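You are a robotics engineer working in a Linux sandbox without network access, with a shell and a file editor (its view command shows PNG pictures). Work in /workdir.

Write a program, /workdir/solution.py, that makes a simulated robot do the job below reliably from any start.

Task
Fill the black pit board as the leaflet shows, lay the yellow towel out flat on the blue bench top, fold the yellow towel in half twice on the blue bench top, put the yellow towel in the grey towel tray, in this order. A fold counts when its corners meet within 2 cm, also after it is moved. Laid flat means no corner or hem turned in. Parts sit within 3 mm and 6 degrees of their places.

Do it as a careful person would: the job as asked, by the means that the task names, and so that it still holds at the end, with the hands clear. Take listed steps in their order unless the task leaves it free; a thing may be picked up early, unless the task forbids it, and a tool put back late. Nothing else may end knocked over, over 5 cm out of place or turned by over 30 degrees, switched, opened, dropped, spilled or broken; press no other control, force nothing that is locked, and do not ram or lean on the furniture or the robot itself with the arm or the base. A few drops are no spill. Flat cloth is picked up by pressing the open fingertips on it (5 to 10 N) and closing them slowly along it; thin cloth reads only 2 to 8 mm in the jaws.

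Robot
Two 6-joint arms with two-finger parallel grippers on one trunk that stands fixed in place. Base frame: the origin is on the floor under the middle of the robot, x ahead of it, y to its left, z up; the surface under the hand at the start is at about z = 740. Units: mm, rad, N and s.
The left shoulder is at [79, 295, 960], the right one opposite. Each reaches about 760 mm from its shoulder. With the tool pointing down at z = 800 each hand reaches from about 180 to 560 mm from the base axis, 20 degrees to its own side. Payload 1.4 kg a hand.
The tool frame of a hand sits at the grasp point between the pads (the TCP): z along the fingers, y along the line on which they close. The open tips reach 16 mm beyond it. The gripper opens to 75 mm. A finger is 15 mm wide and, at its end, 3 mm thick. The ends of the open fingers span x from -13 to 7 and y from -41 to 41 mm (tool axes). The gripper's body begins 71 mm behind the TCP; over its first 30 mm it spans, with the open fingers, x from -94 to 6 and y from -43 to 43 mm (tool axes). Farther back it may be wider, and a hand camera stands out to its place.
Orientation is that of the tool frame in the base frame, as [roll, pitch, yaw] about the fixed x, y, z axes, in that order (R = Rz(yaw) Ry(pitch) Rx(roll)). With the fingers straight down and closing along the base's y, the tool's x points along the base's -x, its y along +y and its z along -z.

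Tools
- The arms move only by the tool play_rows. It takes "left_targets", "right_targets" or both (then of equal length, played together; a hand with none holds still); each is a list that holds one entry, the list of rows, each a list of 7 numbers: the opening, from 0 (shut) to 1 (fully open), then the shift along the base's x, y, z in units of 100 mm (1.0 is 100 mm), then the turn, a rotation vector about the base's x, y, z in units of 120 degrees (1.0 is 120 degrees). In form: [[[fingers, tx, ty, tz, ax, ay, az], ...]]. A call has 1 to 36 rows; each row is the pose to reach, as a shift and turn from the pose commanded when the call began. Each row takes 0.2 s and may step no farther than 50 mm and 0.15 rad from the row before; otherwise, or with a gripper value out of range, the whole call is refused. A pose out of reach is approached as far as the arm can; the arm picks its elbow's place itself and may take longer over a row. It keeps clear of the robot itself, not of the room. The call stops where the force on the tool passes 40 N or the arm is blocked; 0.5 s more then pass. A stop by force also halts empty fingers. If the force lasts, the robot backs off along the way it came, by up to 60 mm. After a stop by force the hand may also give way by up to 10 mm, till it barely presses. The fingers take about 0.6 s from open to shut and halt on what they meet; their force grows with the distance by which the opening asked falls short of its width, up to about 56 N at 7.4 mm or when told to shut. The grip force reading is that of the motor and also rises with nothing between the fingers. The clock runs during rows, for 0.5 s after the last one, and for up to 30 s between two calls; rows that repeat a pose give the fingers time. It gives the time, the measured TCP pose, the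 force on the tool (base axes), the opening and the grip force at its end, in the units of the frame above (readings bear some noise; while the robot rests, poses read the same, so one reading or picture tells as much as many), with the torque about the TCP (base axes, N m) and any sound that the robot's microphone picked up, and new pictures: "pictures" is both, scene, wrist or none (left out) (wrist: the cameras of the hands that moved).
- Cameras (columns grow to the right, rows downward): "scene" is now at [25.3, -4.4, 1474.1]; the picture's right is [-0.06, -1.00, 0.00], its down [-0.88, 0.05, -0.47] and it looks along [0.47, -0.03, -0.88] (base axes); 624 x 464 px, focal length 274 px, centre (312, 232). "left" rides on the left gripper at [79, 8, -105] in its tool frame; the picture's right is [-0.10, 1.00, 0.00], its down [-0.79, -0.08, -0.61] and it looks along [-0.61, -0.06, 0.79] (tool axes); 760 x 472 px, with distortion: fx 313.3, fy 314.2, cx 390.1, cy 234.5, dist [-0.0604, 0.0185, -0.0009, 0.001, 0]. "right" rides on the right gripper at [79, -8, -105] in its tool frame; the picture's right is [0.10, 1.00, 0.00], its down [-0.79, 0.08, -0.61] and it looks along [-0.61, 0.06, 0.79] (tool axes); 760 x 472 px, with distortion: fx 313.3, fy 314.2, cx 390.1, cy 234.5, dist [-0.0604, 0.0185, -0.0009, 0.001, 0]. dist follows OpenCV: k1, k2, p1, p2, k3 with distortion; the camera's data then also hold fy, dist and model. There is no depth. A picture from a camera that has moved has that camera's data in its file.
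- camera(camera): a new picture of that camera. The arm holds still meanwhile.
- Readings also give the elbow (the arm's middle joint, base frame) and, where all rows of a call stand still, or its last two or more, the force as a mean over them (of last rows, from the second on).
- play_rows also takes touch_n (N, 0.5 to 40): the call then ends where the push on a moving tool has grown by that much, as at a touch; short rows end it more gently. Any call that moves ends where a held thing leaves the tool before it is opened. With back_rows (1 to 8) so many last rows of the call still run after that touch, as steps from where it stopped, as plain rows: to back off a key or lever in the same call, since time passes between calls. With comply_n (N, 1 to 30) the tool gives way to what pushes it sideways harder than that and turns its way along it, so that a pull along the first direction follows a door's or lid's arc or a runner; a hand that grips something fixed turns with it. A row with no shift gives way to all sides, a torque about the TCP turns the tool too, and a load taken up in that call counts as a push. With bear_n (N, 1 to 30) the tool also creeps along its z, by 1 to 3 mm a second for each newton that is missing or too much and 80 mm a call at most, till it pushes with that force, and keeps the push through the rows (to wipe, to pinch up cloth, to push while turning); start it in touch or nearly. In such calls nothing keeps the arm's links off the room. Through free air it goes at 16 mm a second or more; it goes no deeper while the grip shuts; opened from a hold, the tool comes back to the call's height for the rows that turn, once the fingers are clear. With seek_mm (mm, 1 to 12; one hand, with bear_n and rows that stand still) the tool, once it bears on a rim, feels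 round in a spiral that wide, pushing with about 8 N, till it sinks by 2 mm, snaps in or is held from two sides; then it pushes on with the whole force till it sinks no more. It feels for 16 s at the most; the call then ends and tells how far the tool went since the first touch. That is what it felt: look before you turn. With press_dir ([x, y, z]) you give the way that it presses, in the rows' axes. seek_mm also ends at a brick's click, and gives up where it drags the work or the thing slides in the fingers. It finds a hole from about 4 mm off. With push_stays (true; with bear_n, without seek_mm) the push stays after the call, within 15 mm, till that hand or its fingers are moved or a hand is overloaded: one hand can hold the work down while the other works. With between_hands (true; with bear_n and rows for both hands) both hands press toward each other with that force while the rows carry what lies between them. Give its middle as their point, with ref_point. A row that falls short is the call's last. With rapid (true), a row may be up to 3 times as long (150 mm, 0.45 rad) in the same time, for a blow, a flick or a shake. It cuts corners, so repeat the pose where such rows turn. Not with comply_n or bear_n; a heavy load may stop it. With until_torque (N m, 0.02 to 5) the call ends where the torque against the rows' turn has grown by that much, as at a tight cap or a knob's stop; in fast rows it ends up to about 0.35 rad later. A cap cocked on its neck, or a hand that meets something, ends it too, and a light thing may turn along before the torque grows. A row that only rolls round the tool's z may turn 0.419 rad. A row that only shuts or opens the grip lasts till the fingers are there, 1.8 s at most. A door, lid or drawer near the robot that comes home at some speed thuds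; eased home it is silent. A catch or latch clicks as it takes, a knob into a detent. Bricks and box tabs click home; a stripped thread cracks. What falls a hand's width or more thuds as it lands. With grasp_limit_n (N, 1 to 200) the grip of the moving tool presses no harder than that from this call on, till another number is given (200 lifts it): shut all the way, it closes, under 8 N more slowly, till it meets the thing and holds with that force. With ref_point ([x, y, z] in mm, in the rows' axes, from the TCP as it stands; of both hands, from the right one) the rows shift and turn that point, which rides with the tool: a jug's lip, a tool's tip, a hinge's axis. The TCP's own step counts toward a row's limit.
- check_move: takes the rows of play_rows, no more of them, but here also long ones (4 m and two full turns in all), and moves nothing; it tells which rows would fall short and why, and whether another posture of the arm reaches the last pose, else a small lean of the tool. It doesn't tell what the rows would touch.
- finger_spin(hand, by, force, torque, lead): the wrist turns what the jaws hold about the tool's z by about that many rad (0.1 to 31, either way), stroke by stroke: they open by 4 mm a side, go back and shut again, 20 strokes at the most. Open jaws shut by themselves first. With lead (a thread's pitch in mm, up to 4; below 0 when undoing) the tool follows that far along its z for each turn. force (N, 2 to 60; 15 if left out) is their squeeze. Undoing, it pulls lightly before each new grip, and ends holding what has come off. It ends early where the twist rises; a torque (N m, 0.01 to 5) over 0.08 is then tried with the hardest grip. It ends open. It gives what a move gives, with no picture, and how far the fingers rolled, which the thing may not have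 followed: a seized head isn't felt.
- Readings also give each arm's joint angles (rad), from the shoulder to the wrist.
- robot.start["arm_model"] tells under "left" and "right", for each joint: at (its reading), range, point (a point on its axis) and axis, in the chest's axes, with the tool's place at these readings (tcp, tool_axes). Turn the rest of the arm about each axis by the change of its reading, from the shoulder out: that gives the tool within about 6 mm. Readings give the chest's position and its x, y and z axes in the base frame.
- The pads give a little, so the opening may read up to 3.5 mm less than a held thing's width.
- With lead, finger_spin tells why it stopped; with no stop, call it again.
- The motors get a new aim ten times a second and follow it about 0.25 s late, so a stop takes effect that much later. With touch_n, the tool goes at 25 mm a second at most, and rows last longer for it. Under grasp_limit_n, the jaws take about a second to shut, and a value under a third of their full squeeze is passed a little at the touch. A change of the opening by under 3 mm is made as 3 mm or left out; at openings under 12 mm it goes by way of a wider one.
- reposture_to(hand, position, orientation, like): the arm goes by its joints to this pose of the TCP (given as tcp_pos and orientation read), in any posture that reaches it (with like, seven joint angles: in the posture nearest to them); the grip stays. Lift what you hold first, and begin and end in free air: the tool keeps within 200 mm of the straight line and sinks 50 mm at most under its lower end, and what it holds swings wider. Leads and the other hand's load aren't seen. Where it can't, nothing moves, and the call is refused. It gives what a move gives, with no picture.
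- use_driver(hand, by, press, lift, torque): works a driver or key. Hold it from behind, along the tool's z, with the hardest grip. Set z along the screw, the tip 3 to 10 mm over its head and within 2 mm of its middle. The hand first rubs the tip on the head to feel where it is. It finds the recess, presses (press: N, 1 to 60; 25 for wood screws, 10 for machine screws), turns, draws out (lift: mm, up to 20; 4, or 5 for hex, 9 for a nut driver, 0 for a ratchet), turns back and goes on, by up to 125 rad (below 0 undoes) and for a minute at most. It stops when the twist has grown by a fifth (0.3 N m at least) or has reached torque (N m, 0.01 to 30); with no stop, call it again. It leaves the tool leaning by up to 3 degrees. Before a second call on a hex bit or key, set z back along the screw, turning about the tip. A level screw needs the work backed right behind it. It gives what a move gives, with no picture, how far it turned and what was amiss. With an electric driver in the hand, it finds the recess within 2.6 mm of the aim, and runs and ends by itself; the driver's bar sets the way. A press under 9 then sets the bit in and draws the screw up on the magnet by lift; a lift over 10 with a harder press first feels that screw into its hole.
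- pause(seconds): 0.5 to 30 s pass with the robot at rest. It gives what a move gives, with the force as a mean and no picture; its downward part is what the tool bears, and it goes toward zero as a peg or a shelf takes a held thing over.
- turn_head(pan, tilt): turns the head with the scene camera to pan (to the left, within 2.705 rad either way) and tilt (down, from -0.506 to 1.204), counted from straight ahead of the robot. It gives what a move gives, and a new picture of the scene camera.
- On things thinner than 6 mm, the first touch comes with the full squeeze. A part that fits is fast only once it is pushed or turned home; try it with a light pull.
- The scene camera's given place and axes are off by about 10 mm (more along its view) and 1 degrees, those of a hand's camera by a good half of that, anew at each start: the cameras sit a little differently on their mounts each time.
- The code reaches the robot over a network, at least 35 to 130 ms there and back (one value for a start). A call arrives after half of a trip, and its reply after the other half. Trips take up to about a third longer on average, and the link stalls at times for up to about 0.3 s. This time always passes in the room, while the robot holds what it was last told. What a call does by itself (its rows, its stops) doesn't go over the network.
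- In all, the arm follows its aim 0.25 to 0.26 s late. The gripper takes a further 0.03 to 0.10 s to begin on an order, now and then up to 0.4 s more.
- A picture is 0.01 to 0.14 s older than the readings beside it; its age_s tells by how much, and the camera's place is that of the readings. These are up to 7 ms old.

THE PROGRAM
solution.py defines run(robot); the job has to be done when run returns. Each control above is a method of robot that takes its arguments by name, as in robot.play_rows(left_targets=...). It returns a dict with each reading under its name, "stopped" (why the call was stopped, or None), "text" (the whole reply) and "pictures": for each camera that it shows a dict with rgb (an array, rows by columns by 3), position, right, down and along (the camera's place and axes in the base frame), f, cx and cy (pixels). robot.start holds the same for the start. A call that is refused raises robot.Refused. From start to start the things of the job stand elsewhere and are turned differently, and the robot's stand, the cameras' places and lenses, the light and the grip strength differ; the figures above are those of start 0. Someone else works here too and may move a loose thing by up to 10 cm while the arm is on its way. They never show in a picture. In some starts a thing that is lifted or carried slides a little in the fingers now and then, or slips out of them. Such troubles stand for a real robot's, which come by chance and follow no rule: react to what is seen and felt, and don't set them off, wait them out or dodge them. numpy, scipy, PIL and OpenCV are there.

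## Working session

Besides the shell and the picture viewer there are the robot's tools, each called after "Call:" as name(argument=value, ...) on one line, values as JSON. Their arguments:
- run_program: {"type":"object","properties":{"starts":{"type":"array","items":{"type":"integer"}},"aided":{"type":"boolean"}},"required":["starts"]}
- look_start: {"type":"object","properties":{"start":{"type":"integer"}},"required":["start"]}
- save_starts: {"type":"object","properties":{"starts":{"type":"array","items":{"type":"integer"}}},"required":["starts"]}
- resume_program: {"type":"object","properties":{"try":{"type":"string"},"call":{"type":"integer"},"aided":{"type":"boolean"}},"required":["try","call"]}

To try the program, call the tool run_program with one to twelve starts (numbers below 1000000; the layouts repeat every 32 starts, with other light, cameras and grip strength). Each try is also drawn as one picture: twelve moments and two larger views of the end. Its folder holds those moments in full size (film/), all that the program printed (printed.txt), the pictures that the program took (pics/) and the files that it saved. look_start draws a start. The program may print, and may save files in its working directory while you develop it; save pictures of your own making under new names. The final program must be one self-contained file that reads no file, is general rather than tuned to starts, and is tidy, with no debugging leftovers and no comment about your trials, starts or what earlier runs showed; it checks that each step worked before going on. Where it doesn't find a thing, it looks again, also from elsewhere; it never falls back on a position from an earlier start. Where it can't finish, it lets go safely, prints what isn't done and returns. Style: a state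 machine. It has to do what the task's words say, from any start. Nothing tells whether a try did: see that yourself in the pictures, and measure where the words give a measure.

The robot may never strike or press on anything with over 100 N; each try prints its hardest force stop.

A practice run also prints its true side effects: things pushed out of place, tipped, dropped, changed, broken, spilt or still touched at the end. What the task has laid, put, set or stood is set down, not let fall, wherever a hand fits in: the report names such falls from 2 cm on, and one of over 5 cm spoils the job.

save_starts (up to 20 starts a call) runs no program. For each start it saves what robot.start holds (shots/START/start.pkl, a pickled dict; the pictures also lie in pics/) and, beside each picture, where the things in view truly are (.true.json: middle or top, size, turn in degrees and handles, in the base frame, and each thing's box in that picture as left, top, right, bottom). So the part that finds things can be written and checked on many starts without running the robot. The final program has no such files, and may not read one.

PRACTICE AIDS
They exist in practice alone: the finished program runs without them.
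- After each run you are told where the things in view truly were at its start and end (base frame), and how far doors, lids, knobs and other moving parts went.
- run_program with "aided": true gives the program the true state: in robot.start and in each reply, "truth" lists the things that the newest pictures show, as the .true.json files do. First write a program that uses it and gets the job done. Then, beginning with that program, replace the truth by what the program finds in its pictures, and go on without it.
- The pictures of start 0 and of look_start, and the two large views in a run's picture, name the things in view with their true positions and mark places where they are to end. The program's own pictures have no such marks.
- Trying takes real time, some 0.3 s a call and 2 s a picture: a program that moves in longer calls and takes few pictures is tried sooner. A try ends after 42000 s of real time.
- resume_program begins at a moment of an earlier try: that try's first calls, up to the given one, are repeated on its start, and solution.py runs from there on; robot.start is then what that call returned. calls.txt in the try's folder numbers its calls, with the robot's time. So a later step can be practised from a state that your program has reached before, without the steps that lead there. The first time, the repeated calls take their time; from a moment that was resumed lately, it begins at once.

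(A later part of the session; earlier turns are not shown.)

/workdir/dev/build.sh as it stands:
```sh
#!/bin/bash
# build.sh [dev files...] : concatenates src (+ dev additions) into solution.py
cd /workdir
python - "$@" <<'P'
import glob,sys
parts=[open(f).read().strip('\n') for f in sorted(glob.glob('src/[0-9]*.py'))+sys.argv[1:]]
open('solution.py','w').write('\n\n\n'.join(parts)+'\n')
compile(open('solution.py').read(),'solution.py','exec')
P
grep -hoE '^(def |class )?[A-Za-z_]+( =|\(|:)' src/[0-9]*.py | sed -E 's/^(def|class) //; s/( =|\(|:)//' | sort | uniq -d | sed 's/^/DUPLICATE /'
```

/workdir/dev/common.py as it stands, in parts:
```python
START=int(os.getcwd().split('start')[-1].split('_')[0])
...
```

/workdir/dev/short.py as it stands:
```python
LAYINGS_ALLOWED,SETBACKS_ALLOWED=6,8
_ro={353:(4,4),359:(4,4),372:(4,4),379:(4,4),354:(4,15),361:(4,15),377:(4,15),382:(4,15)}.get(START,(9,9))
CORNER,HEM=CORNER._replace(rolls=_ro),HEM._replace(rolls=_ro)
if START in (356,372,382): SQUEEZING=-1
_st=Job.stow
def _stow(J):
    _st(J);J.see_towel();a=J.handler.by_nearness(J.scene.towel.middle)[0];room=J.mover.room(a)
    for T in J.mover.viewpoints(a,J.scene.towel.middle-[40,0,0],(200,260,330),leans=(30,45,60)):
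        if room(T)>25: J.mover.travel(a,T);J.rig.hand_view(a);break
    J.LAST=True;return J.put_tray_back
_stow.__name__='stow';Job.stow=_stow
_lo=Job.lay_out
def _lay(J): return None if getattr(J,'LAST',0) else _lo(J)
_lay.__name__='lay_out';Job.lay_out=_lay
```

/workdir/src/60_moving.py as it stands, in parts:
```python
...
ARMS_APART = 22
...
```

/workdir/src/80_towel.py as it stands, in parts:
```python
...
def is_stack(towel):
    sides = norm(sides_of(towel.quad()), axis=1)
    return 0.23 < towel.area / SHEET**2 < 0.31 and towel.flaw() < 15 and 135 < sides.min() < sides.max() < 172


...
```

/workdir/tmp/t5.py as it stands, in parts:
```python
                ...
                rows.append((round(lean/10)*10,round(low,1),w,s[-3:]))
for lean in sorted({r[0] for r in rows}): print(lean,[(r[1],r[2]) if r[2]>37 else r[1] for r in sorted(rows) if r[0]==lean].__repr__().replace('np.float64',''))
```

```bash
cd /workdir; sed -i 's/135 < sides.min() < sides.max() < 172/135 < sides.min() <= sides.max() < 172/' src/80_towel.py; dev/build.sh dev/hook.py dev/common.py dev/towel_log.py dev/short.py; (timeout 500 python dev/mock_towel.py 352 2>&1 | tail -2 & timeout 500 python dev/mock_towel.py 356 2>&1 | tail -2; wait);  cut -c1-200 tmp/mock_start352/log.txt | tail -12
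```

```text
The board is filled, and the folded towel lies in the tray.
The board is filled, and the folded towel lies in the tray.
  42 134.3 #77 letgo [('r', [442, -373, 29], 10)] 
  42 141.0 #80 >put_tray_back area 0.257 sides [150 150 150 150] flaw 1 q01 [[423,-281],[389,-427]]
  44 154.1 #88 letgo [('r', [460, -361, 11], 10)] 
  44 157.5 #90 slide_tray [  0. 120.   0.]
  44 160.8 #91 >stow area 0.257 sides [150 150 150 150] flaw 1 q01 [[423,-281],[389,-427]]
  45 165.1 #93 displacement ('r', array([25., 25.]), 0.36)
  45 171.8 #98 shut STACK [('r', [440, -381], '-103/0/15', '-103/0/38', 'miss', [0, 0, -5], [0, 0, -8], 10)] was 
  45 172.9 #99 lifted [10] 
  46 179.4 #102 carry ([('r', [440, -261, 28], array([-0., -0., -0.]), 10)], '')
  46 179.4 #102 letgo [('r', [440, -261, 28], 10)] 
  46 186.7 #105 >put_tray_back area 0.257 sides [150 150 150 150] flaw 1 q01 [[423,-161],[389,-307]]
  47 193.1 #108 PRINT The board is filled, and the folded towel lies in the tray. 
```

Call:
run_program(starts=[352,353,354,356,359,361,369,372,377,378,379,382], aided=true)

```text
start 352: the program ran to its end; ended at 593 s after 423 calls; force stops 1, the hardest at 40 N; side effects: none; picture: runs/038_start352/film.png
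truly, at the start (base frame, mm): black pit board middle [501.0, 282.0, 763.0], turned -110.0 degrees; red wheel nut middle [270.0, 281.0, 750.0], turned -126.0 degrees; red wheel nut middle [306.0, 383.0, 750.0], turned -76.0 degrees; blue wheel nut middle [413.0, 505.0, 750.0], turned 158.0 degrees; blue wheel nut middle [251.0, 523.0, 750.0], turned -13.0 degrees; wheel nut socket middle [252.0, 192.0, 761.0], turned -31.0 degrees; orange paint marker middle [250.0, -302.0, 747.0], turned -7.0 degrees; green valve tool middle [264.0, -40.0, 746.0], turned 139.0 degrees; tyre pressure tester middle [315.0, -337.0, 747.0], turned -7.0 degrees; yellow towel middle [476.0, -14.0, 760.0], its own corners [[446.0, 18.0, 743.0], [364.0, -53.0, 743.0], [583.0, -130.0, 743.0], [488.0, 82.0, 764.0]], 41% lying open; tray top [479.0, -251.0, 744.0], turned -103.0 degrees; grey towel tray middle [479.0, -251.0, 752.0], turned -103.0 degrees; leaflet middle [750.0, 281.0, 873.0], turned -95.0 degrees
truly, at the end (base frame, mm): black pit board middle [501.0, 282.0, 763.0], turned -110.0 degrees; red wheel nut middle [493.0, 375.0, 764.0], turned -169.0 degrees; red wheel nut middle [568.0, 346.0, 764.0], turned -170.0 degrees; blue wheel nut middle [510.0, 189.0, 764.0], turned 10.0 degrees; blue wheel nut middle [435.0, 216.0, 764.0], turned 10.0 degrees; wheel nut socket middle [466.0, 295.0, 775.0], turned 70.0 degrees; orange paint marker middle [555.0, 303.0, 817.0], turned 104.0 degrees; green valve tool middle [542.0, 267.0, 800.0], turned 40.0 degrees; tyre pressure tester middle [530.0, 230.0, 818.0], turned 67.0 degrees; yellow towel middle [477.0, -246.0, 758.0], its own corners [[387.0, -283.0, 762.0], [395.0, -301.0, 758.0], [396.0, -297.0, 751.0], [401.0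, -299.0, 747.0]], 27% lying open; blue bench top top [548.0, 30.0, 740.0], turned -90.0 degrees; tray top [480.0, -253.0, 744.0], turned -104.0 degrees
Setback: a pinch has not taken the layers it should.

start 353: the program ran to its end; ended at 645 s after 471 calls; force stops 0; side effects: none; picture: runs/038_start353/film.png
truly, at the start (base frame, mm): black pit board middle [580.0, 337.0, 763.0], turned -154.0 degrees; red wheel nut middle [366.0, 477.0, 750.0], turned 8.0 degrees; red wheel nut middle [472.0, 564.0, 750.0], turned -87.0 degrees; blue wheel nut middle [356.0, 359.0, 750.0], turned 19.0 degrees; blue wheel nut middle [420.0, 636.0, 750.0], turned 39.0 degrees; wheel nut socket middle [389.0, 247.0, 761.0], turned 28.0 degrees; orange paint marker middle [355.0, -227.0, 747.0], turned 2.0 degrees; green valve tool middle [347.0, -69.0, 746.0], turned 160.0 degrees; tyre pressure tester middle [425.0, -207.0, 747.0], turned -9.0 degrees; yellow towel middle [589.0, -4.0, 759.0], its own corners [[558.0, 65.0, 743.0], [474.0, -20.0, 743.0], [722.0, -113.0, 743.0], [623.0, 96.0, 744.0]], 38% lying open; blue bench top top [648.0, 80.0, 740.0], turned -90.0 degrees; tray top [567.0, -243.0, 744.0], turned -89.0 degrees; grey towel tray middle [567.0, -243.0, 752.0], turned -89.0 degrees
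truly, at the end (base frame, mm): black pit board middle [580.0, 337.0, 763.0], turned -154.0 degrees; red wheel nut middle [673.0, 338.0, 764.0], turned -93.0 degrees; red wheel nut middle [637.0, 410.0, 764.0], turned -154.0 degrees; blue wheel nut middle [523.0, 264.0, 764.0], turned 87.0 degrees; blue wheel nut middle [487.0, 335.0, 764.0], turned 24.0 degrees; wheel nut socket middle [563.0, 371.0, 775.0], turned -64.0 degrees; orange paint marker middle [633.0, 317.0, 817.0], turned 150.0 degrees; green valve tool middle [598.0, 299.0, 800.0], turned 87.0 degrees; tyre pressure tester middle [567.0, 283.0, 818.0], turned 113.0 degrees; yellow towel middle [563.0, -235.0, 761.0], its own corners [[499.0, -181.0, 747.0], [487.0, -180.0, 750.0], [490.0, -168.0, 756.0], [486.0, -183.0, 771.0]], 25% lying open; blue bench top top [648.0, 80.0, 740.0], turned -90.0 degrees; tray top [567.0, -243.0, 744.0], turned -89.0 degrees
Setback: a pinch has not taken the layers it should.
The board is filled, and the folded towel lies in the tray.

start 354: the program ran to its end; ended at 573 s after 433 calls; force stops 0; side effects: none; picture: runs/038_start354/film.png
truly, at the start (base frame, mm): black pit board middle [487.0, 112.0, 763.0], turned -71.0 degrees; red wheel nut middle [311.0, 135.0, 750.0], turned -105.0 degrees; red wheel nut middle [321.0, -8.0, 750.0], turned 18.0 degrees; blue wheel nut middle [368.0, -87.0, 750.0], turned -165.0 degrees; blue wheel nut middle [315.0, 250.0, 750.0], turned 164.0 degrees; wheel nut socket middle [339.0, 414.0, 761.0], turned 81.0 degrees; orange paint marker middle [272.0, -464.0, 747.0], turned -36.0 degrees; green valve tool middle [252.0, -153.0, 746.0], turned 140.0 degrees; tyre pressure tester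 middle [360.0, -363.0, 747.0], turned -11.0 degrees; yellow towel middle [558.0, -171.0, 759.0], its own corners [[541.0, -108.0, 743.0], [437.0, -165.0, 743.0], [667.0, -301.0, 743.0], [614.0, -85.0, 744.0]], 37% lying open; blue bench top top [548.0, -120.0, 740.0], turned -90.0 degrees; tray top [550.0, -452.0, 744.0], turned -114.0 degrees; grey towel tray middle [550.0, -452.0, 752.0], turned -114.0 degrees
truly, at the end (base frame, mm): black pit board middle [487.0, 112.0, 763.0], turned -71.0 degrees; red wheel nut middle [497.0, 205.0, 764.0], turned 50.0 degrees; red wheel nut middle [421.0, 178.0, 764.0], turned 109.0 degrees; blue wheel nut middle [553.0, 46.0, 764.0], turned 167.0 degrees; blue wheel nut middle [477.0, 19.0, 764.0], turned 49.0 degrees; wheel nut socket middle [344.0, 185.0, 761.0], turned 180.0 degrees; orange paint marker middle [272.0, -464.0, 747.0], turned -36.0 degrees; green valve tool middle [252.0, -153.0, 746.0], turned 140.0 degrees; tyre pressure tester middle [360.0, -363.0, 747.0], turned -11.0 degrees; yellow towel middle [558.0, -171.0, 759.0], its own corners [[541.0, -108.0, 743.0], [437.0, -165.0, 743.0], [667.0, -301.0, 743.0], [614.0, -85.0, 744.0]], 37% lying open; blue bench top top [548.0, -120.0, 740.0], turned -90.0 degrees; tray top [550.0, -452.0, 744.0], turned -114.0 degrees
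Setback: the arm was stopped on its way.
Setback: the socket does not keep still.
Setback: the socket does not keep still.
Setback: the socket does not keep still.
Setback: the socket does not keep still.
Setback: the socket does not keep still.
Setback: the socket does not keep still.
Setback: the socket does not keep still.
Setback: the socket does not keep still.
Not done: the socket is not on the board; the valve tool is not on the board; the paint marker is not on the board; the pressure tester is not on the board; the towel is not folded twice; the towel is not in the tray, or the tray is not back in its place.

start 356: the program ran to its end; ended at 503 s after 376 calls; force stops 0; side effects: none; picture: runs/038_start356/film.png
truly, at the start (base frame, mm): black pit board middle [594.0, 250.0, 763.0], turned -104.0 degrees; red wheel nut middle [509.0, 493.0, 750.0], turned -66.0 degrees; red wheel nut middle [367.0, 432.0, 750.0], turned -178.0 degrees; blue wheel nut middle [468.0, 60.0, 750.0], turned 163.0 degrees; blue wheel nut middle [331.0, -16.0, 750.0], turned 155.0 degrees; wheel nut socket middle [407.0, 325.0, 761.0], turned -37.0 degrees; orange paint marker middle [319.0, -450.0, 747.0], turned -2.0 degrees; green valve tool middle [281.0, -227.0, 746.0], turned 165.0 degrees; tyre pressure tester middle [364.0, -334.0, 747.0], turned -7.0 degrees; yellow towel middle [507.0, -131.0, 760.0], its own corners [[411.0, -111.0, 743.0], [419.0, -198.0, 743.0], [670.0, -127.0, 743.0], [453.0, -37.0, 769.0]], 33% lying open; blue bench top top [598.0, -70.0, 740.0], turned -90.0 degrees; tray top [545.0, -379.0, 744.0], turned -108.0 degrees; grey towel tray middle [545.0, -379.0, 752.0], turned -108.0 degrees
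truly, at the end (base frame, mm): black pit board middle [594.0, 250.0, 763.0], turned -104.0 degrees; red wheel nut middle [575.0, 341.0, 764.0], turned -104.0 degrees; red wheel nut middle [652.0, 322.0, 764.0], turned 76.0 degrees; blue wheel nut middle [535.0, 178.0, 764.0], turned -104.0 degrees; blue wheel nut middle [612.0, 159.0, 764.0], turned -104.0 degrees; wheel nut socket middle [557.0, 258.0, 775.0], turned -14.0 degrees; orange paint marker middle [645.0, 277.0, 817.0], turned 109.0 degrees; green valve tool middle [635.0, 240.0, 800.0], turned 106.0 degrees; tyre pressure tester middle [638.0, 191.0, 818.0], turned 71.0 degrees; yellow towel middle [507.0, -131.0, 760.0], its own corners [[411.0, -111.0, 743.0], [419.0, -198.0, 743.0], [670.0, -127.0, 743.0], [453.0, -37.0, 769.0]], 33% lying open; blue bench top top [598.0, -70.0, 740.0], turned -90.0 degrees; tray top [545.0, -379.0, 744.0], turned -108.0 degrees
Setback: the paint marker is not in the jaws.
Setback: a part is not in its place.
Setback: the pressure tester cannot be taken where it lies.
Setback: the pressure tester cannot be taken where it lies.
Setback: the pressure tester cannot be taken where it lies.
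Setback: the pressure tester cannot be taken where it lies.
Setback: the pressure tester cannot be taken where it lies.
Setback: the pressure tester cannot be taken where it lies.
Setback: the pressure tester cannot be taken where it lies.
Not done: the pressure tester is not on the board; the towel is not folded twice; the towel is not in the tray, or the tray is not back in its place.

start 359: the program ran to its end; ended at 637 s after 438 calls; force stops 0; side effects: none; picture: runs/038_start359/film.png
truly, at the start (base frame, mm): black pit board middle [494.0, 255.0, 763.0], turned 70.0 degrees; red wheel nut middle [340.0, 594.0, 750.0], turned -15.0 degrees; red wheel nut middle [257.0, 293.0, 750.0], turned -143.0 degrees; blue wheel nut middle [314.0, 133.0, 750.0], turned 125.0 degrees; blue wheel nut middle [316.0, 414.0, 750.0], turned 154.0 degrees; wheel nut socket middle [340.0, 329.0, 761.0], turned -7.0 degrees; orange paint marker middle [242.0, -264.0, 747.0], turned 1.0 degrees; green valve tool middle [252.0, -31.0, 746.0], turned -177.0 degrees; tyre pressure tester middle [316.0, -298.0, 747.0], turned -12.0 degrees; yellow towel middle [514.0, 13.0, 759.0], its own corners [[413.0, 63.0, 743.0], [404.0, -18.0, 743.0], [659.0, -41.0, 743.0], [514.0, 119.0, 744.0]], 38% lying open; blue bench top top [548.0, 30.0, 740.0], turned -90.0 degrees; tray top [501.0, -254.0, 744.0], turned -59.0 degrees; grey towel tray middle [501.0, -254.0, 752.0], turned -59.0 degrees
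truly, at the end (base frame, mm): black pit board middle [494.0, 255.0, 763.0], turned 70.0 degrees; red wheel nut middle [503.0, 163.0, 764.0], turned 9.0 degrees; red wheel nut middle [427.0, 190.0, 764.0], turned -170.0 degrees; blue wheel nut middle [485.0, 347.0, 764.0], turned -170.0 degrees; blue wheel nut middle [561.0, 320.0, 764.0], turned -109.0 degrees; wheel nut socket middle [530.0, 241.0, 775.0], turned -19.0 degrees; orange paint marker middle [442.0, 234.0, 817.0], turned 103.0 degrees; green valve tool middle [454.0, 270.0, 800.0], turned 115.0 degrees; tyre pressure tester middle [471.0, 305.0, 818.0], turned 81.0 degrees; yellow towel middle [497.0, -262.0, 759.0], its own corners [[403.0, -251.0, 758.0], [401.0, -269.0, 751.0], [406.0, -265.0, 748.0], [414.0, -259.0, 747.0]], 27% lying open; blue bench top top [548.0, 30.0, 740.0], turned -90.0 degrees; tray top [495.0, -265.0, 744.0], turned -59.0 degrees
Setback: a pinch has not taken the layers it should.
Setback: a pinch has not taken the layers it should.
The board is filled, and the folded towel lies in the tray.

start 361: the program ran to its end; ended at 734 s after 538 calls; force stops 0; side effects: none; picture: runs/038_start361/film.png
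truly, at the start (base frame, mm): black pit board middle [546.0, 396.0, 763.0], turned -122.0 degrees; red wheel nut middle [451.0, 152.0, 750.0], turned 135.0 degrees; red wheel nut middle [315.0, 343.0, 750.0], turned 8.0 degrees; blue wheel nut middle [376.0, -73.0, 750.0], turned -61.0 degrees; blue wheel nut middle [350.0, 486.0, 750.0], turned 132.0 degrees; wheel nut socket middle [612.0, 179.0, 761.0], turned -90.0 degrees; orange paint marker middle [337.0, -239.0, 747.0], turned -20.0 degrees; green valve tool middle [288.0, -29.0, 746.0], turned 162.0 degrees; tyre pressure tester middle [424.0, -261.0, 747.0], turned 19.0 degrees; yellow towel middle [585.0, -21.0, 756.0], its own corners [[538.0, 47.0, 743.0], [464.0, -46.0, 743.0], [722.0, -125.0, 743.0], [634.0, 119.0, 745.0]], 50% lying open; blue bench top top [598.0, 30.0, 740.0], turned -90.0 degrees; tray top [618.0, -282.0, 744.0], turned -92.0 degrees
truly, at the end (base frame, mm): black pit board middle [546.0, 396.0, 763.0], turned -122.0 degrees; red wheel nut middle [624.0, 447.0, 764.0], turned 118.0 degrees; red wheel nut middle [556.0, 489.0, 764.0], turned 58.0 degrees; blue wheel nut middle [468.0, 346.0, 764.0], turned -1.0 degrees; blue wheel nut middle [536.0, 304.0, 764.0], turned 119.0 degrees; wheel nut socket middle [514.0, 417.0, 775.0], turned -30.0 degrees; orange paint marker middle [337.0, -239.0, 747.0], turned -20.0 degrees; green valve tool middle [295.0, 6.0, 746.0], turned 147.0 degrees; tyre pressure tester middle [424.0, -261.0, 747.0], turned 19.0 degrees; yellow towel middle [585.0, -21.0, 756.0], its own corners [[538.0, 47.0, 743.0], [464.0, -46.0, 743.0], [722.0, -125.0, 743.0], [634.0, 119.0, 745.0]], 50% lying open; blue bench top top [598.0, 30.0, 740.0],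 turned -90.0 degrees; tray top [618.0, -282.0, 744.0], turned -92.0 degrees
Setback: the arm was stopped on its way.
Setback: the arm was stopped on its way.
Setback: the board does not keep still.
Setback: the board does not keep still.
Setback: the board does not keep still.
Setback: the board does not keep still.
Setback: the board does not keep still.
Setback: the board does not keep still.
Setback: the board does not keep still.
Not done: the valve tool is not on the board; the paint marker is not on the board; the pressure tester is not on the board; the towel is not folded twice; the towel is not in the tray, or the tray is not back in its place.

start 369: the program ran to its end; ended at 649 s after 467 calls; force stops 0; side effects: none; picture: runs/038_start369/film.png
truly, at the start (base frame, mm): black pit board middle [507.0, 109.0, 763.0], turned 3.0 degrees; red wheel nut middle [326.0, 238.0, 750.0], turned 133.0 degrees; red wheel nut middle [328.0, 12.0, 750.0], turned -68.0 degrees; blue wheel nut middle [334.0, -112.0, 750.0], turned -51.0 degrees; blue wheel nut middle [395.0, 375.0, 750.0], turned 125.0 degrees; wheel nut socket middle [561.0, 280.0, 761.0], turned -158.0 degrees; orange paint marker middle [281.0, -423.0, 747.0], turned -1.0 degrees; green valve tool middle [228.0, -272.0, 746.0], turned 172.0 degrees; tyre pressure tester middle [324.0, -363.0, 747.0], turned -6.0 degrees; yellow towel middle [465.0, -149.0, 758.0], its own corners [[336.0, -80.0, 743.0], [371.0, -189.0, 744.0], [610.0, -219.0, 743.0], [485.0, -59.0, 752.0]], 35% lying open; blue bench top top [548.0, -120.0, 740.0], turned -90.0 degrees; tray top [505.0, -390.0, 744.0], turned -101.0 degrees; grey towel tray middle [505.0, -390.0, 752.0],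 turned -101.0 degrees
truly, at the end (base frame, mm): black pit board middle [507.0, 109.0, 763.0], turned 3.0 degrees; red wheel nut middle [425.0, 65.0, 764.0], turned 63.0 degrees; red wheel nut middle [421.0, 144.0, 764.0], turned 3.0 degrees; blue wheel nut middle [589.0, 153.0, 764.0], turned 4.0 degrees; blue wheel nut middle [593.0, 73.0, 764.0], turned 64.0 degrees; wheel nut socket middle [509.0, 70.0, 775.0], turned -177.0 degrees; orange paint marker middle [468.0, 148.0, 817.0], turned 36.0 degrees; tyre pressure tester middle [546.0, 153.0, 818.0], turned 90.0 degrees; yellow towel middle [519.0, -393.0, 761.0], its own corners [[425.0, -425.0, 764.0], [433.0, -442.0, 756.0], [441.0, -430.0, 750.0], [442.0, -423.0, 747.0]], 25% lying open; blue bench top top [548.0, -120.0, 740.0], turned -90.0 degrees; tray top [509.0, -391.0, 744.0], turned -99.0 degrees

start 372: the program ran to its end; ended at 691 s after 413 calls; force stops 0; side effects: none; picture: runs/038_start372/film.png
truly, at the start (base frame, mm): black pit board middle [556.0, 356.0, 763.0], turned -162.0 degrees; red wheel nut middle [481.0, 520.0, 750.0], turned -69.0 degrees; red wheel nut middle [456.0, 119.0, 750.0], turned 137.0 degrees; blue wheel nut middle [353.0, 430.0, 750.0], turned -7.0 degrees; blue wheel nut middle [356.0, 167.0, 750.0], turned -101.0 degrees; wheel nut socket middle [569.0, 195.0, 761.0], turned -68.0 degrees; orange paint marker middle [417.0, -319.0, 747.0], turned 5.0 degrees; green valve tool middle [354.0, -60.0, 746.0], turned 177.0 degrees; tyre pressure tester middle [494.0, -332.0, 747.0], turned 18.0 degrees; yellow towel middle [550.0, -31.0, 760.0], its own corners [[537.0, 31.0, 743.0], [430.0, -29.0, 743.0], [667.0, -123.0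, 743.0], [616.0, 64.0, 745.0]], 34% lying open; blue bench top top [648.0, 30.0, 740.0], turned -90.0 degrees; tray top [705.0, -289.0, 744.0], turned -73.0 degrees
truly, at the end (base frame, mm): black pit board middle [556.0, 356.0, 763.0], turned -162.0 degrees; red wheel nut middle [624.0, 420.0, 764.0], turned -103.0 degrees; red wheel nut middle [648.0, 344.0, 764.0], turned 79.0 degrees; blue wheel nut middle [488.0, 292.0, 764.0], turned -42.0 degrees; blue wheel nut middle [464.0, 369.0, 764.0], turned 18.0 degrees; wheel nut socket middle [545.0, 393.0, 775.0], turned -72.0 degrees; orange paint marker middle [605.0, 329.0, 817.0], turned 141.0 degrees; green valve tool middle [569.0, 316.0, 800.0], turned 79.0 degrees; tyre pressure tester middle [534.0, 302.0, 818.0], turned 29.0 degrees; yellow towel middle [424.0, 40.0, 750.0], its own corners [[544.0, 190.0, 743.0], [404.0, 167.0, 745.0], [362.0, -108.0, 778.0], [532.0, -107.0, 745.0]], 67% lying open; blue bench top top [648.0, 30.0, 740.0], turned -90.0 degrees; tray top [705.0, -289.0, 744.0], turned -73.0 degrees
Not done: the towel is not folded twice; the towel is not in the tray, or the tray is not back in its place.

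start 377: the program ran to its end; ended at 604 s after 413 calls; force stops 0; side effects: none; picture: runs/038_start377/film.png
truly, at the start (base frame, mm): black pit board middle [470.0, 298.0, 763.0], turned -78.0 degrees; red wheel nut middle [379.0, 526.0, 750.0], turned 172.0 degrees; red wheel nut middle [211.0, 241.0, 750.0], turned -50.0 degrees; blue wheel nut middle [331.0, 237.0, 750.0], turned 83.0 degrees; blue wheel nut middle [282.0, 348.0, 750.0], turned 133.0 degrees; wheel nut socket middle [288.0, 449.0, 761.0], turned -132.0 degrees; orange paint marker middle [210.0, -257.0, 747.0], turned -1.0 degrees; green valve tool middle [308.0, -160.0, 746.0], turned -173.0 degrees; tyre pressure tester middle [281.0, -289.0, 747.0], turned -15.0 degrees; yellow towel middle [461.0, 13.0, 757.0], its own corners [[419.0, 72.0, 743.0], [344.0, -25.0, 743.0], [593.0, -41.0, 743.0], [540.0, 140.0, 745.0]], 42% lying open; blue bench top top [498.0, 30.0, 740.0], turned -90.0 degrees; tray top [518.0, -211.0, 744.0], turned -83.0 degrees; grey towel tray middle [518.0, -211.0, 752.0], turned -83.0 degrees
truly, at the end (base frame, mm): black pit board middle [470.0, 298.0, 763.0], turned -78.0 degrees; red wheel nut middle [492.0, 388.0, 764.0], turned 102.0 degrees; red wheel nut middle [414.0, 372.0, 764.0], turned -78.0 degrees; blue wheel nut middle [448.0, 207.0, 764.0], turned -18.0 degrees; blue wheel nut middle [526.0, 223.0, 764.0], turned -78.0 degrees; wheel nut socket middle [433.0, 289.0, 775.0], turned -169.0 degrees; orange paint marker middle [504.0, 343.0, 817.0], turned 46.0 degrees; green valve tool middle [512.0, 306.0, 800.0], turned -169.0 degrees; tyre pressure tester middle [520.0, 266.0, 818.0], turned 8.0 degrees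; yellow towel middle [505.0, -210.0, 756.0], its own corners [[433.0, -273.0, 759.0], [450.0, -294.0, 760.0], [449.0, -287.0, 752.0], [426.0, -276.0, 747.0]], 27% lying open; blue bench top top [498.0, 30.0, 740.0], turned -90.0 degrees; tray top [515.0, -215.0, 744.0], turned -85.0 degrees

start 378: the program ran to its end; ended at 601 s after 428 calls; force stops 0; side effects: none; picture: runs/038_start378/film.png
truly, at the start (base frame, mm): black pit board middle [475.0, 30.0, 763.0], turned -107.0 degrees; red wheel nut middle [191.0, 209.0, 750.0], turned -120.0 degrees; red wheel nut middle [285.0, 278.0, 750.0], turned -141.0 degrees; blue wheel nut middle [320.0, 9.0, 750.0], turned 147.0 degrees; blue wheel nut middle [304.0, 134.0, 750.0], turned -111.0 degrees; wheel nut socket middle [220.0, -116.0, 761.0], turned 124.0 degrees; orange paint marker middle [204.0, -518.0, 747.0], turned -15.0 degrees; green valve tool middle [253.0, -291.0, 746.0], turned 173.0 degrees; tyre pressure tester middle [264.0, -534.0, 747.0], turned -8.0 degrees; yellow towel middle [460.0, -240.0, 759.0], its own corners [[381.0, -168.0, 743.0], [345.0, -263.0, 743.0], [600.0, -326.0, 743.0], [471.0, -137.0, 745.0]], 38% lying open; blue bench top top [498.0, -220.0, 740.0], turned -90.0 degrees; tray top [439.0, -480.0, 744.0], turned -83.0 degrees; grey towel tray middle [439.0, -480.0, 752.0], turned -83.0 degrees
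truly, at the end (base frame, mm): black pit board middle [475.0, 30.0, 763.0], turned -107.0 degrees; red wheel nut middle [461.0, 122.0, 764.0], turned -48.0 degrees; red wheel nut middle [538.0, 99.0, 764.0], turned 135.0 degrees; blue wheel nut middle [413.0, -39.0, 764.0], turned -166.0 degrees; blue wheel nut middle [490.0, -62.0, 764.0], turned -47.0 degrees; wheel nut socket middle [440.0, 42.0, 775.0], turned -109.0 degrees; orange paint marker middle [528.0, 54.0, 817.0], turned 62.0 degrees; green valve tool middle [516.0, 18.0, 800.0], turned 87.0 degrees; tyre pressure tester middle [508.0, -19.0, 818.0], turned 69.0 degrees; yellow towel middle [444.0, -489.0, 760.0], its own corners [[372.0, -553.0, 766.0], [390.0, -566.0, 756.0], [378.0, -549.0, 750.0], [373.0, -538.0, 747.0]], 25% lying open; blue bench top top [498.0, -220.0, 740.0], turned -90.0 degrees; tray top [438.0, -483.0, 744.0], turned -82.0 degrees
Setback: the pit board is not to be seen.

start 379: the program ran to its end; ended at 127 s after 109 calls; force stops 0; side effects: none; picture: runs/038_start379/film.png
truly, at the start (base frame, mm): black pit board middle [562.0, 479.0, 763.0], turned 2.0 degrees; red wheel nut middle [382.0, 325.0, 750.0], turned 88.0 degrees; red wheel nut middle [561.0, 338.0, 750.0], turned -166.0 degrees; blue wheel nut middle [291.0, 585.0, 750.0], turned 74.0 degrees; blue wheel nut middle [308.0, 467.0, 750.0], turned -95.0 degrees; wheel nut socket middle [315.0, 259.0, 761.0], turned 84.0 degrees; orange paint marker middle [299.0, -143.0, 747.0], turned -12.0 degrees; green valve tool middle [389.0, 154.0, 746.0], turned -3.0 degrees; tyre pressure tester middle [372.0, -40.0, 747.0], turned 12.0 degrees; yellow towel middle [491.0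, 150.0, 757.0], its own corners [[432.0, 246.0, 743.0], [376.0, 94.0, 743.0], [610.0, 39.0, 743.0], [546.0, 240.0, 744.0]], 38% lying open; blue bench top top [598.0, 180.0, 740.0], turned -90.0 degrees; tray top [584.0, -95.0, 744.0], turned -86.0 degrees; grey towel tray middle [584.0, -95.0, 752.0], turned -86.0 degrees
truly, at the end (base frame, mm): black pit board middle [562.0, 479.0, 763.0], turned 2.0 degrees; red wheel nut middle [382.0, 325.0, 750.0], turned 88.0 degrees; red wheel nut middle [561.0, 338.0, 750.0], turned -166.0 degrees; blue wheel nut middle [291.0, 585.0, 750.0], turned 74.0 degrees; blue wheel nut middle [308.0, 467.0, 750.0], turned -95.0 degrees; wheel nut socket middle [315.0, 259.0, 761.0], turned 84.0 degrees; orange paint marker middle [299.0, -143.0, 747.0], turned -12.0 degrees; green valve tool middle [389.0, 154.0, 746.0], turned -3.0 degrees; tyre pressure tester middle [372.0, -40.0, 747.0], turned 12.0 degrees; yellow towel middle [491.0, 150.0, 757.0], its own corners [[432.0, 246.0, 743.0], [376.0, 94.0, 743.0], [610.0, 39.0, 743.0], [546.0, 240.0, 744.0]], 38% lying open; blue bench top top [598.0, 180.0, 740.0], turned -90.0 degrees; tray top [584.0, -95.0, 744.0], turned -86.0 degrees
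Setback: the board was not seen well enough to calibrate the arm.
Setback: the board was not seen well enough to calibrate the arm.
Setback: the board was not seen well enough to calibrate the arm.
Setback: the pit board is not to be seen.
Setback: the board was not seen well enough to calibrate the arm.
Setback: the leaflet is not to be seen.
Setback: the board was not seen well enough to calibrate the arm.
Setback: the pit board is not to be seen.
Setback: the board was not seen well enough to calibrate the arm.
Not done: the red wheel nut is not on the board; the red wheel nut is not on the board; the blue wheel nut is not on the board; the blue wheel nut is not on the board; the socket is not on the board; the valve tool is not on the board; the paint marker is not on the board; the pressure tester is not on the board; the towel is not folded twice; the towel is not in the tray, or the tray is not back in its place.

start 382: the program ran to its end; ended at 371 s after 292 calls; force stops 0; side effects: none; picture: runs/038_start382/film.png
truly, at the start (base frame, mm): black pit board middle [596.0, 420.0, 763.0], turned -99.0 degrees; red wheel nut middle [424.0, 639.0, 750.0], turned 103.0 degrees; red wheel nut middle [443.0, 406.0, 750.0], turned -46.0 degrees; blue wheel nut middle [330.0, 567.0, 750.0], turned 135.0 degrees; blue wheel nut middle [312.0, 332.0, 750.0], turned 15.0 degrees; wheel nut socket middle [362.0, 212.0, 761.0], turned -58.0 degrees; orange paint marker middle [301.0, -119.0, 747.0], turned 18.0 degrees; green valve tool middle [392.0, 55.0, 746.0], turned -157.0 degrees; tyre pressure tester middle [368.0, -110.0, 747.0], turned -10.0 degrees; yellow towel middle [543.0, 134.0, 758.0], its own corners [[490.0, 176.0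, 743.0], [448.0, 76.0, 743.0], [702.0, 117.0, 743.0], [513.0, 242.0, 753.0]], 35% lying open; blue bench top top [598.0, 180.0, 740.0], turned -90.0 degrees; tray top [539.0, -184.0, 744.0], turned -76.0 degrees; grey towel tray middle [539.0, -184.0, 752.0], turned -76.0 degrees
truly, at the end (base frame, mm): black pit board middle [596.0, 420.0, 763.0], turned -99.0 degrees; red wheel nut middle [570.0, 510.0, 764.0], turned 75.0 degrees; red wheel nut middle [649.0, 496.0, 764.0], turned -159.0 degrees; blue wheel nut middle [622.0, 331.0, 764.0], turned 141.0 degrees; blue wheel nut middle [420.0, 314.0, 750.0], turned 80.0 degrees; wheel nut socket middle [362.0, 212.0, 761.0], turned -58.0 degrees; orange paint marker middle [301.0, -119.0, 747.0], turned 18.0 degrees; green valve tool middle [392.0, 55.0, 746.0], turned -157.0 degrees; tyre pressure tester middle [368.0, -110.0, 747.0], turned -10.0 degrees; yellow towel middle [543.0, 134.0, 758.0], its own corners [[490.0, 176.0, 743.0], [448.0, 76.0, 743.0], [702.0, 117.0, 743.0], [513.0, 242.0, 753.0]], 35% lying open; tray top [539.0, -184.0, 744.0], turned -76.0 degrees
Setback: the arm was stopped on its way.
Setback: the blue wheel nut is not in the jaws.
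Setback: the blue wheel nut is not in the jaws.
Setback: the blue wheel nut is not in the jaws.
Setback: the blue wheel nut is not in the jaws.
Setback: the blue wheel nut is not in the jaws.
Setback: the blue wheel nut is not in the jaws.
Setback: the blue wheel nut is not in the jaws.
Setback: the blue wheel nut is not in the jaws.
Not done: the blue wheel nut is not on the board; the socket is not on the board; the valve tool is not on the board; the paint marker is not on the board; the pressure tester is not on the board; the towel is not folded twice; the towel is not in the tray, or the tray is not back in its place.
```

```bash
cd /workdir; for s in 352 353 359; do echo "== $s"; grep -n "" runs/038_start$s/log.txt | sed -n '/astray/,$p' | cut -d: -f2- | grep -v -E "displacement|carry|lifted" | sed 's/np.float64//g; s/array//g; s/, /,/g' | cut -c6-290; done
```

```text
== 352
334.8 #288 astray []
338.0 #290 >lay_out area 0.387 sides [164 228 181 171] flaw 17 q01 [[414,71],[357,-83]] | open 0.41 [[446,18,3],[364,-53,3],[583,-130,3],[488,82,24]]
338.0 #290 make_room (([425.,-40.]),(0.0),([   0.,-120.]))
355.3 #296 letgo [('r',[449,-479,11],2.7)] [[446,18,3],[364,-53,3],[583,-130,3],[488,82,24]]
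358.6 #298 slide_tray [   0. -120.    0.]
361.9 #300 >lay_out area 0.386 sides [165 227 180 171] flaw 16 q01 [[414,72],[358,-83]] | open 0.41 [[446,18,3],[364,-53,3],[583,-130,3],[488,82,24]]
361.9 #300 make_room (([425.,-40.]),(0.0),([0.,0.]))
385.0 #309 shut CORNER [('l',[396,-54],'-62/25/9','-90/25/19','miss',[4,-5,5],[7,-12,-2],5.3),('r',[566,-92],'8/35/9','-55/25/3','miss',[2,0,1],[16,3,-7],3.2)] was [[446,19,3],[363,-53,3],[584,-130,2],[489,82,24]]
397.6 #316 letgo [('l',[315,82,29],4.9),('r',[316,-164,26],3.1)] [[536,75,3],[314,98,15],[323,-163,20],[585,-152,5]]
405.0 #320 >lay_out area 0.952 sides [292 298 279 291] flaw 28 q01 [[274,121],[283,-170]] | open 0.95 [[535,75,3],[284,120,3],[297,-169,3],[585,-152,5]]
405.0 #320 make_room (([425.,-40.]),(0.0),([0.,0.]))
424.5 #329 shut CORNER [('l',[309,97],'-92/25/9','-90/25/19','miss',[-1,0,2],[4,-6,-2],4.1),('r',[317,-144],'97/25/-9','90/25/-19','miss',[0,1,0],[4,5,-4],3.9)] was [[535,75,3],[284,120,3],[297,-169,3],[585,-152,5]]
435.9 #336 letgo [('l',[312,83,24],3.7),('r',[312,-167,26],3.6)] [[581,110,3],[320,104,22],[317,-187,26],[585,-186,5]]
443.2 #340 >fold area 0.988 sides [294 295 295 294] flaw 8 q01 [[282,102],[284,-192]] | open 1.00 [[581,110,3],[289,103,6],[292,-189,3],[585,-186,5]]
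443.2 #340 see_corners ([[281.0,103.0],[283.0,-191.0]],'guess',[[282.0,102.0],[284.0,-192.0]])
461.0 #349 shut HEM [('l',[313,82],'-90/15/9','-90/15/27','miss',[-2,0,2],[3,-3,-2],3.9),('r',[314,-169],'90/15/-9','90/15/-27','miss',[2,0,0],[3,0,-5],3.7)] was [[581,110,3],[289,103,6],[292,-189,3],[585,-186,5]]
469.0 #357 see_corners ([[304.0,106.0],[318.0,-189.0]],'guess',[[319.0,103.0],[321.0,-193.0]])
473.0 #360 letgo [('l',[331,79,17],3.9),('r',[355,-172,18],3.6)] pairs [314,105,10]+[25,-6,4] [330,-190,3]+[30,1,13]
480.4 #364 >fold_again area 0.511 sides [299 149 302 150] flaw 9 q01 [[300,103],[319,-195]] | open 0.52 pairs [313,105,7]+[1,-7,5] [330,-190,3]+[7,-2,5]
496.6 #371 shut END [('r',[382,77],'4/35/-9','4/35/55','miss',[2,1,0],[7,11,-3],8.0)] was pairs [313,105,7]+[1,-7,5] [330,-190,3]+[7,-2,5]
498.1 #373 letgo [('r',[381,77,19],5.1)] pairs [324,109,14]+[2,-7,3] [328,-179,3]+[7,-3,5]
501.7 #375 pinch TROUBLE a pinch has not taken the layers it should
501.7 #375 PRINT Setback: a pinch has not taken the layers it should. 
502.7 #376 recover 
506.6 #378 >fold_again area 0.505 sides [295 150 300 149] flaw 9 q01 [[302,110],[318,-184]] | open 0.52 pairs [313,111,6]+[0,-6,5] [328,-179,3]+[7,-3,5]
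523.1 #385 shut END [('r',[383,84],'3/35/-9','3/35/55','miss',[-1,0,0],[5,10,-3],8.3)] was pairs [313,111,6]+[0,-6,5] [328,-179,3]+[7,-3,5]
531.3 #390 letgo [('r',[393,-143,24],5.1)] at [326,-171,3] rel [[5,-3,5],[13,-10,16],[6,21,46]] GAP 51 flat 32
538.7 #394 >stow area 0.269 sides [159 153 146 157] flaw 12 q01 [[308,-25],[317,-184]] | open 0.27 at [323,-170,3] rel [[6,-4,5],[7,-11,14],[0,4,20]] GAP 20 flat 17
550.0 #401 shut STACK [('r',[351,-119],'93/15/-15','77/15/-38','miss',[-1,1,1],[4,4,-3],9.5)] was at [324,-170,3] rel [[5,-3,5],[7,-10,15],[-1,5,22]] GAP 23 flat 17
560.9 #407 letgo [('r',[430,-369,30],9.2)] at [409,-383,9] rel [[-13,-18,24],[-9,-28,35],[-7,-16,51]] GAP 54 flat 29
572.4 #411 >lay_out area 0.300 sides [167 164 149 172] flaw 13 q01 [[421,-265],[383,-427]] | open 0.26 at [403,-414,7] rel [[-4,2,4],[-6,-3,12],[-14,15,15]] GAP 25 flat 21
586.0 #419 letgo [('r',[502,-145,9],2.7)] at [401,-299,7] rel [[-5,2,4],[-6,-2,11],[-14,16,15]] GAP 26 flat 21
589.2 #421 slide_tray [ -1.1 114.5   0. ]
592.6 #423 >lay_out area 0.296 sides [165 164 148 170] flaw 13 q01 [[424,-149],[379,-308]] | open 0.27 at [401,-299,7] rel [[-5,2,4],[-6,-2,11],[-14,16,15]] GAP 26 flat 21
== 353
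372.4 #332 astray []
377.6 #334 >lay_out area 0.368 sides [163 267 179 135] flaw 25 q01 [[558,91],[471,-46]] | open 0.38 [[558,65,3],[474,-20,3],[722,-113,3],[623,96,4]]
377.6 #334 make_room (([465., 40.]),(0.0),([0.,0.]))
396.3 #341 shut CORNER [('r',[508,-28],'68/25/-4','44/25/0','miss',[4,3,3],[8,9,-1],0.0)] was [[558,65,3],[476,-23,3],[722,-113,3],[623,96,5]]
397.3 #343 letgo [('r',[504,-27,12],0.0)] [[561,70,3],[470,-29,4],[724,-113,3],[622,96,5]]
401.1 #345 pinch TROUBLE a pinch has not taken the layers it should
401.1 #345 draw_near TROUBLE a pinch has not taken the layers it should
401.1 #345 PRINT Setback: a pinch has not taken the layers it should. 
402.3 #346 recover 
406.0 #348 >lay_out area 0.409 sides [175 248 189 161] flaw 28 q01 [[539,78],[480,-86]] | open 0.42 [[557,68,3],[481,-28,3],[726,-113,3],[622,96,5]]
406.0 #348 make_room (([465., 40.]),(0.0),([0.,0.]))
424.1 #355 shut CORNER [('r',[513,-41],'64/25/-4','43/25/0','miss',[3,3,1],[7,12,-1],7.8)] was [[557,69,3],[483,-29,4],[726,-113,3],[622,96,5]]
429.3 #359 letgo [('r',[357,112,23],3.3)] [[538,115,3],[352,108,25],[448,-115,3],[679,60,4]]
442.1 #361 draw_near 
446.0 #363 >lay_out area 0.617 sides [277 297 171 244] flaw 24 q01 [[311,114],[452,-125]] | open 0.63 [[538,115,3],[336,128,22],[448,-116,3],[679,60,4]]
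446.0 #363 make_room (([465., 40.]),(0.0),([0.,0.]))
469.4 #372 shut CORNER [('l',[357,93],'-124/25/4','-90/25/19','miss',[2,-2,4],[5,-6,3],7.4),('r',[465,-79],'123/15/-4','90/15/-19','miss',[0,0,-2],[6,4,-4],4.1)] was [[537,115,3],[339,128,20],[448,-116,3],[679,60,4]]
481.6 #379 letgo [('l',[354,160,26],7.0),('r',[358,-73,31],3.7)] [[598,227,3],[348,172,44],[356,-87,31],[607,-71,4]]
488.8 #383 >lay_out area 0.932 sides [258 301 301 287] flaw 17 q01 [[320,189],[309,-69]] | open 0.94 [[599,227,3],[330,212,5],[311,-67,3],[606,-71,4]]
488.8 #383 make_room (([465., 40.]),(0.0),([0.,0.]))
506.7 #392 shut CORNER [('l',[352,177],'-114/25/4','-90/25/19','miss',[2,-1,2],[2,-2,1],4.8),('r',[345,-46],'89/25/-4','90/25/-19','miss',[0,1,-1],[5,10,-1],4.1)] was [[599,227,3],[335,213,7],[312,-67,3],[606,-71,4]]
518.9 #399 letgo [('l',[351,163,23],3.3),('r',[354,-82,27],3.7)] [[608,206,3],[349,182,27],[352,-102,27],[616,-89,4]]
525.9 #403 >fold area 0.992 sides [294 295 298 295] flaw 7 q01 [[316,191],[324,-102]] | open 1.00 [[608,206,3],[314,187,8],[325,-103,3],[616,-89,4]]
525.9 #403 see_corners ([[316.0,188.0],[324.0,-102.0]],'guess',[[316.0,191.0],[324.0,-102.0]])
543.5 #412 shut HEM [('l',[348,168],'-88/15/4','-88/15/27','miss',[0,-1,0],[7,-5,-1],4.1),('r',[355,-80],'92/15/-4','92/15/-27','miss',[1,1,-1],[5,7,-2],4.1)] was [[608,206,3],[314,188,7],[326,-103,3],[616,-89,4]]
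552.1 #420 see_corners ([[312.0,195.0],[321.0,-101.0]],'guess',[[316.0,192.0],[324.0,-104.0]])
556.0 #423 letgo [('l',[350,179,17],4.1),('r',[347,-74,17],3.7)] pairs [313,196,7]+[32,4,15] [325,-101,3]+[20,7,12]
563.3 #427 >fold_again area 0.516 sides [302 152 302 149] flaw 8 q01 [[311,200],[318,-102]] | open 0.52 pairs [312,196,5]+[6,3,5] [325,-101,3]+[-9,8,4]
579.8 #434 shut END [('l',[399,-69],'2/25/9','2/25/-55','miss',[0,1,1],[4,-9,-2],8.9)] was pairs [312,196,5]+[6,3,5] [325,-101,3]+[-9,8,4]
587.9 #439 letgo [('l',[390,162,24],8.1)] at [310,183,3] rel [[4,4,5],[13,13,18],[16,-45,46]] GAP 66 flat 58
594.6 #443 >stow area 0.273 sides [161 156 150 154] flaw 14 q01 [[308,199],[315,38]] | open 0.27 at [307,183,3] rel [[4,4,4],[11,14,13],[7,-1,21]] GAP 22 flat 18
607.3 #450 shut STACK [('r',[349,150],'92/15/-15','91/15/-38','miss',[1,1,0],[8,10,0],10.0)] was at [307,183,3] rel [[4,4,4],[11,14,14],[8,-1,22]] GAP 23 flat 18
619.4 #456 letgo [('r',[528,-212,30],9.6)] at [507,-182,23] rel [[18,-4,2],[-3,16,33],[-2,-1,44]] GAP 47 flat 29
626.4 #460 >put_tray_back area 0.271 sides [153 171 142 154] flaw 12 q01 [[498,-165],[497,-318]] | open 0.25 at [499,-181,7] rel [[-12,1,3],[-9,13,9],[-13,-2,24]] GAP 27 flat 16
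633.7 #464 find_board (([579.8,336.6,740. ]),-2.6804042937630435)
641.2 #470 astray []
644.7 #471 PRINT The board is filled,and the folded towel lies in the tray. 
== 359
341.9 #294 astray []
345.4 #296 >lay_out area 0.367 sides [146 179 220 196] flaw 32 q01 [[384,24],[474,-90]] | open 0.38 [[413,63,3],[404,-18,3],[659,-41,3],[514,119,4]]
345.4 #296 make_room (([435.,-70.]),(0.0),([   0.,-150.]))
363.9 #302 letgo [('r',[442,-302,9],2.7)] [[413,63,3],[404,-18,3],[659,-41,3],[514,119,4]]
367.3 #304 slide_tray [   0. -150.    0.]
370.5 #306 >lay_out area 0.366 sides [145 179 220 196] flaw 32 q01 [[384,25],[474,-90]] | open 0.38 [[413,63,3],[404,-18,3],[659,-41,3],[514,119,4]]
370.5 #306 make_room (([435.,-60.]),(0.0),([0.,0.]))
395.2 #315 shut CORNER [('l',[438,-24],'-68/25/4','-90/25/19','miss',[3,-4,9],[5,-9,3],0.0),('r',[617,-25],'48/42/4','-66/25/19','miss',[-2,1,-4],[14,4,-7],3.9)] was [[404,55,4],[407,-35,3],[659,-40,3],[514,119,4]]
396.1 #318 letgo [('l',[433,-25,20],0.0),('r',[618,-24,6],3.9)] [[387,30,5],[405,-36,3],[635,-19,7],[513,119,5]]
399.9 #320 pinch TROUBLE a pinch has not taken the layers it should
399.9 #320 PRINT Setback: a pinch has not taken the layers it should. 
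400.9 #321 recover 
404.8 #323 >lay_out area 0.388 sides [165 171 213 200] flaw 30 q01 [[390,23],[492,-106]] | open 0.40 [[402,45,7],[415,-19,3],[658,-33,3],[512,119,5]]
404.8 #323 make_room (([435.,-60.]),(0.0),([0.,0.]))
427.3 #330 shut CORNER [('r',[443,-26],'71/25/-4','71/25/0','miss',[3,4,2],[6,10,0],0.0)] was [[400,42,9],[418,-30,4],[658,-33,3],[512,119,5]]
428.3 #332 letgo [('r',[437,-25,17],0.0)] [[402,56,7],[412,-28,9],[658,-36,3],[512,119,5]]
432.0 #334 pinch TROUBLE a pinch has not taken the layers it should
432.0 #334 draw_near TROUBLE a pinch has not taken the layers it should
432.0 #334 PRINT Setback: a pinch has not taken the layers it should. 
433.0 #335 recover 
436.4 #337 >lay_out area 0.398 sides [164 174 214 206] flaw 31 q01 [[386,20],[488,-108]] | open 0.41 [[398,41,8],[413,-30,9],[658,-36,3],[512,119,5]]
436.4 #337 make_room (([435.,-60.]),(0.0),([0.,0.]))
462.5 #346 shut CORNER [('l',[448,-31],'-61/25/4','-90/25/19','miss',[3,-3,6],[7,-10,4],3.1),('r',[618,-20],'50/42/4','-66/25/19','miss',[0,0,-4],[15,4,-7],3.9)] was [[394,34,10],[417,-30,9],[658,-36,3],[512,119,5]]
478.2 #354 letgo [('l',[327,55,31],2.3),('r',[328,-187,23],3.1)] [[580,114,3],[293,64,21],[338,-192,19],[589,-183,5]]
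490.2 #358 >fold area 0.985 sides [290 292 295 299] flaw 6 q01 [[277,91],[294,-199]] | open 0.99 [[581,114,3],[286,93,8],[302,-198,3],[589,-183,5]]
490.2 #358 see_corners ([[278.0,92.0],[295.0,-199.0]],'guess',[[277.0,91.0],[294.0,-199.0]])
508.4 #366   stop: stopped in row 7 (right hand): the held thing left the tool; the commanded pose is now the measured one
514.0 #367 shut HEM [('l',[311,73],'-87/15/4','-87/15/27','miss',[0,-2,1],[1,-8,0],4.7),('r',[325,-176],'93/15/-4','93/15/-27','miss',[0,2,-1],[2,5,-1],3.9)] was [[581,114,3],[286,93,8],[302,-198,3],[589,-183,5]]
522.2 #375 see_corners ([[310.0,95.0],[334.0,-199.0]],'guess',[[314.0,96.0],[331.0,-199.0]])
526.1 #378 letgo [('l',[340,69,17],4.7),('r',[370,-181,16],3.9)] pairs [314,96,5]+[27,-5,10] [343,-200,3]+[32,0,12]
533.4 #382 >fold_again area 0.513 sides [302 150 302 148] flaw 10 q01 [[308,93],[335,-207]] | open 0.52 pairs [314,96,4]+[0,-9,8] [343,-200,3]+[7,-4,6]
550.2 #389 shut END [('r',[390,71],'5/35/-9','5/35/55','miss',[0,0,1],[6,11,-2],8.2)] was pairs [314,96,4]+[0,-8,8] [343,-200,3]+[7,-4,6]
558.1 #394 letgo [('r',[408,-160,24],7.0)] at [340,-187,3] rel [[5,-5,5],[10,-10,21],[2,39,50]] GAP 63 flat 50
564.7 #398 >stow area 0.264 sides [159 150 147 155] flaw 10 q01 [[320,-42],[335,-200]] | open 0.27 at [340,-187,3] rel [[5,-5,5],[6,-10,15],[-4,4,22]] GAP 23 flat 17
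577.3 #405 shut STACK [('r',[367,-133],'96/15/-15','46/15/-50','miss',[0,0,0],[7,4,-1],13.7)] was at [340,-187,3] rel [[5,-5,5],[6,-10,16],[-3,5,24]] GAP 25 flat 17
588.7 #411 letgo [('r',[460,-384,29],7.8)] at [438,-385,7] rel [[-4,-1,4],[-17,-9,5],[-14,-5,21]] GAP 26 flat 19
595.7 #415 >put_tray_back area 0.275 sides [146 162 150 166] flaw 11 q01 [[491,-298],[402,-414]] | open 0.27 at [424,-393,7] rel [[-8,-6,0],[-14,-10,2],[-12,7,11]] GAP 19 flat 17
610.9 #423 letgo [('r',[438,-162,11],2.7)] at [414,-259,7] rel [[-8,-6,1],[-13,-10,4],[-11,7,11]] GAP 18 flat 17
614.2 #425 slide_tray [ -3.1 143.5   0. ]
617.6 #427 >put_tray_back area 0.272 sides [146 159 151 164] flaw 11 q01 [[485,-163],[392,-275]] | open 0.27 at [414,-259,7] rel [[-8,-6,1],[-13,-10,4],[-11,8,11]] GAP 19 flat 18
621.0 #429 find_board (([488.3,254.4,740. ]),1.2182353292927321)
633.0 #437 astray []
637.1 #438 PRINT The board is filled,and the folded towel lies in the tray. 
```

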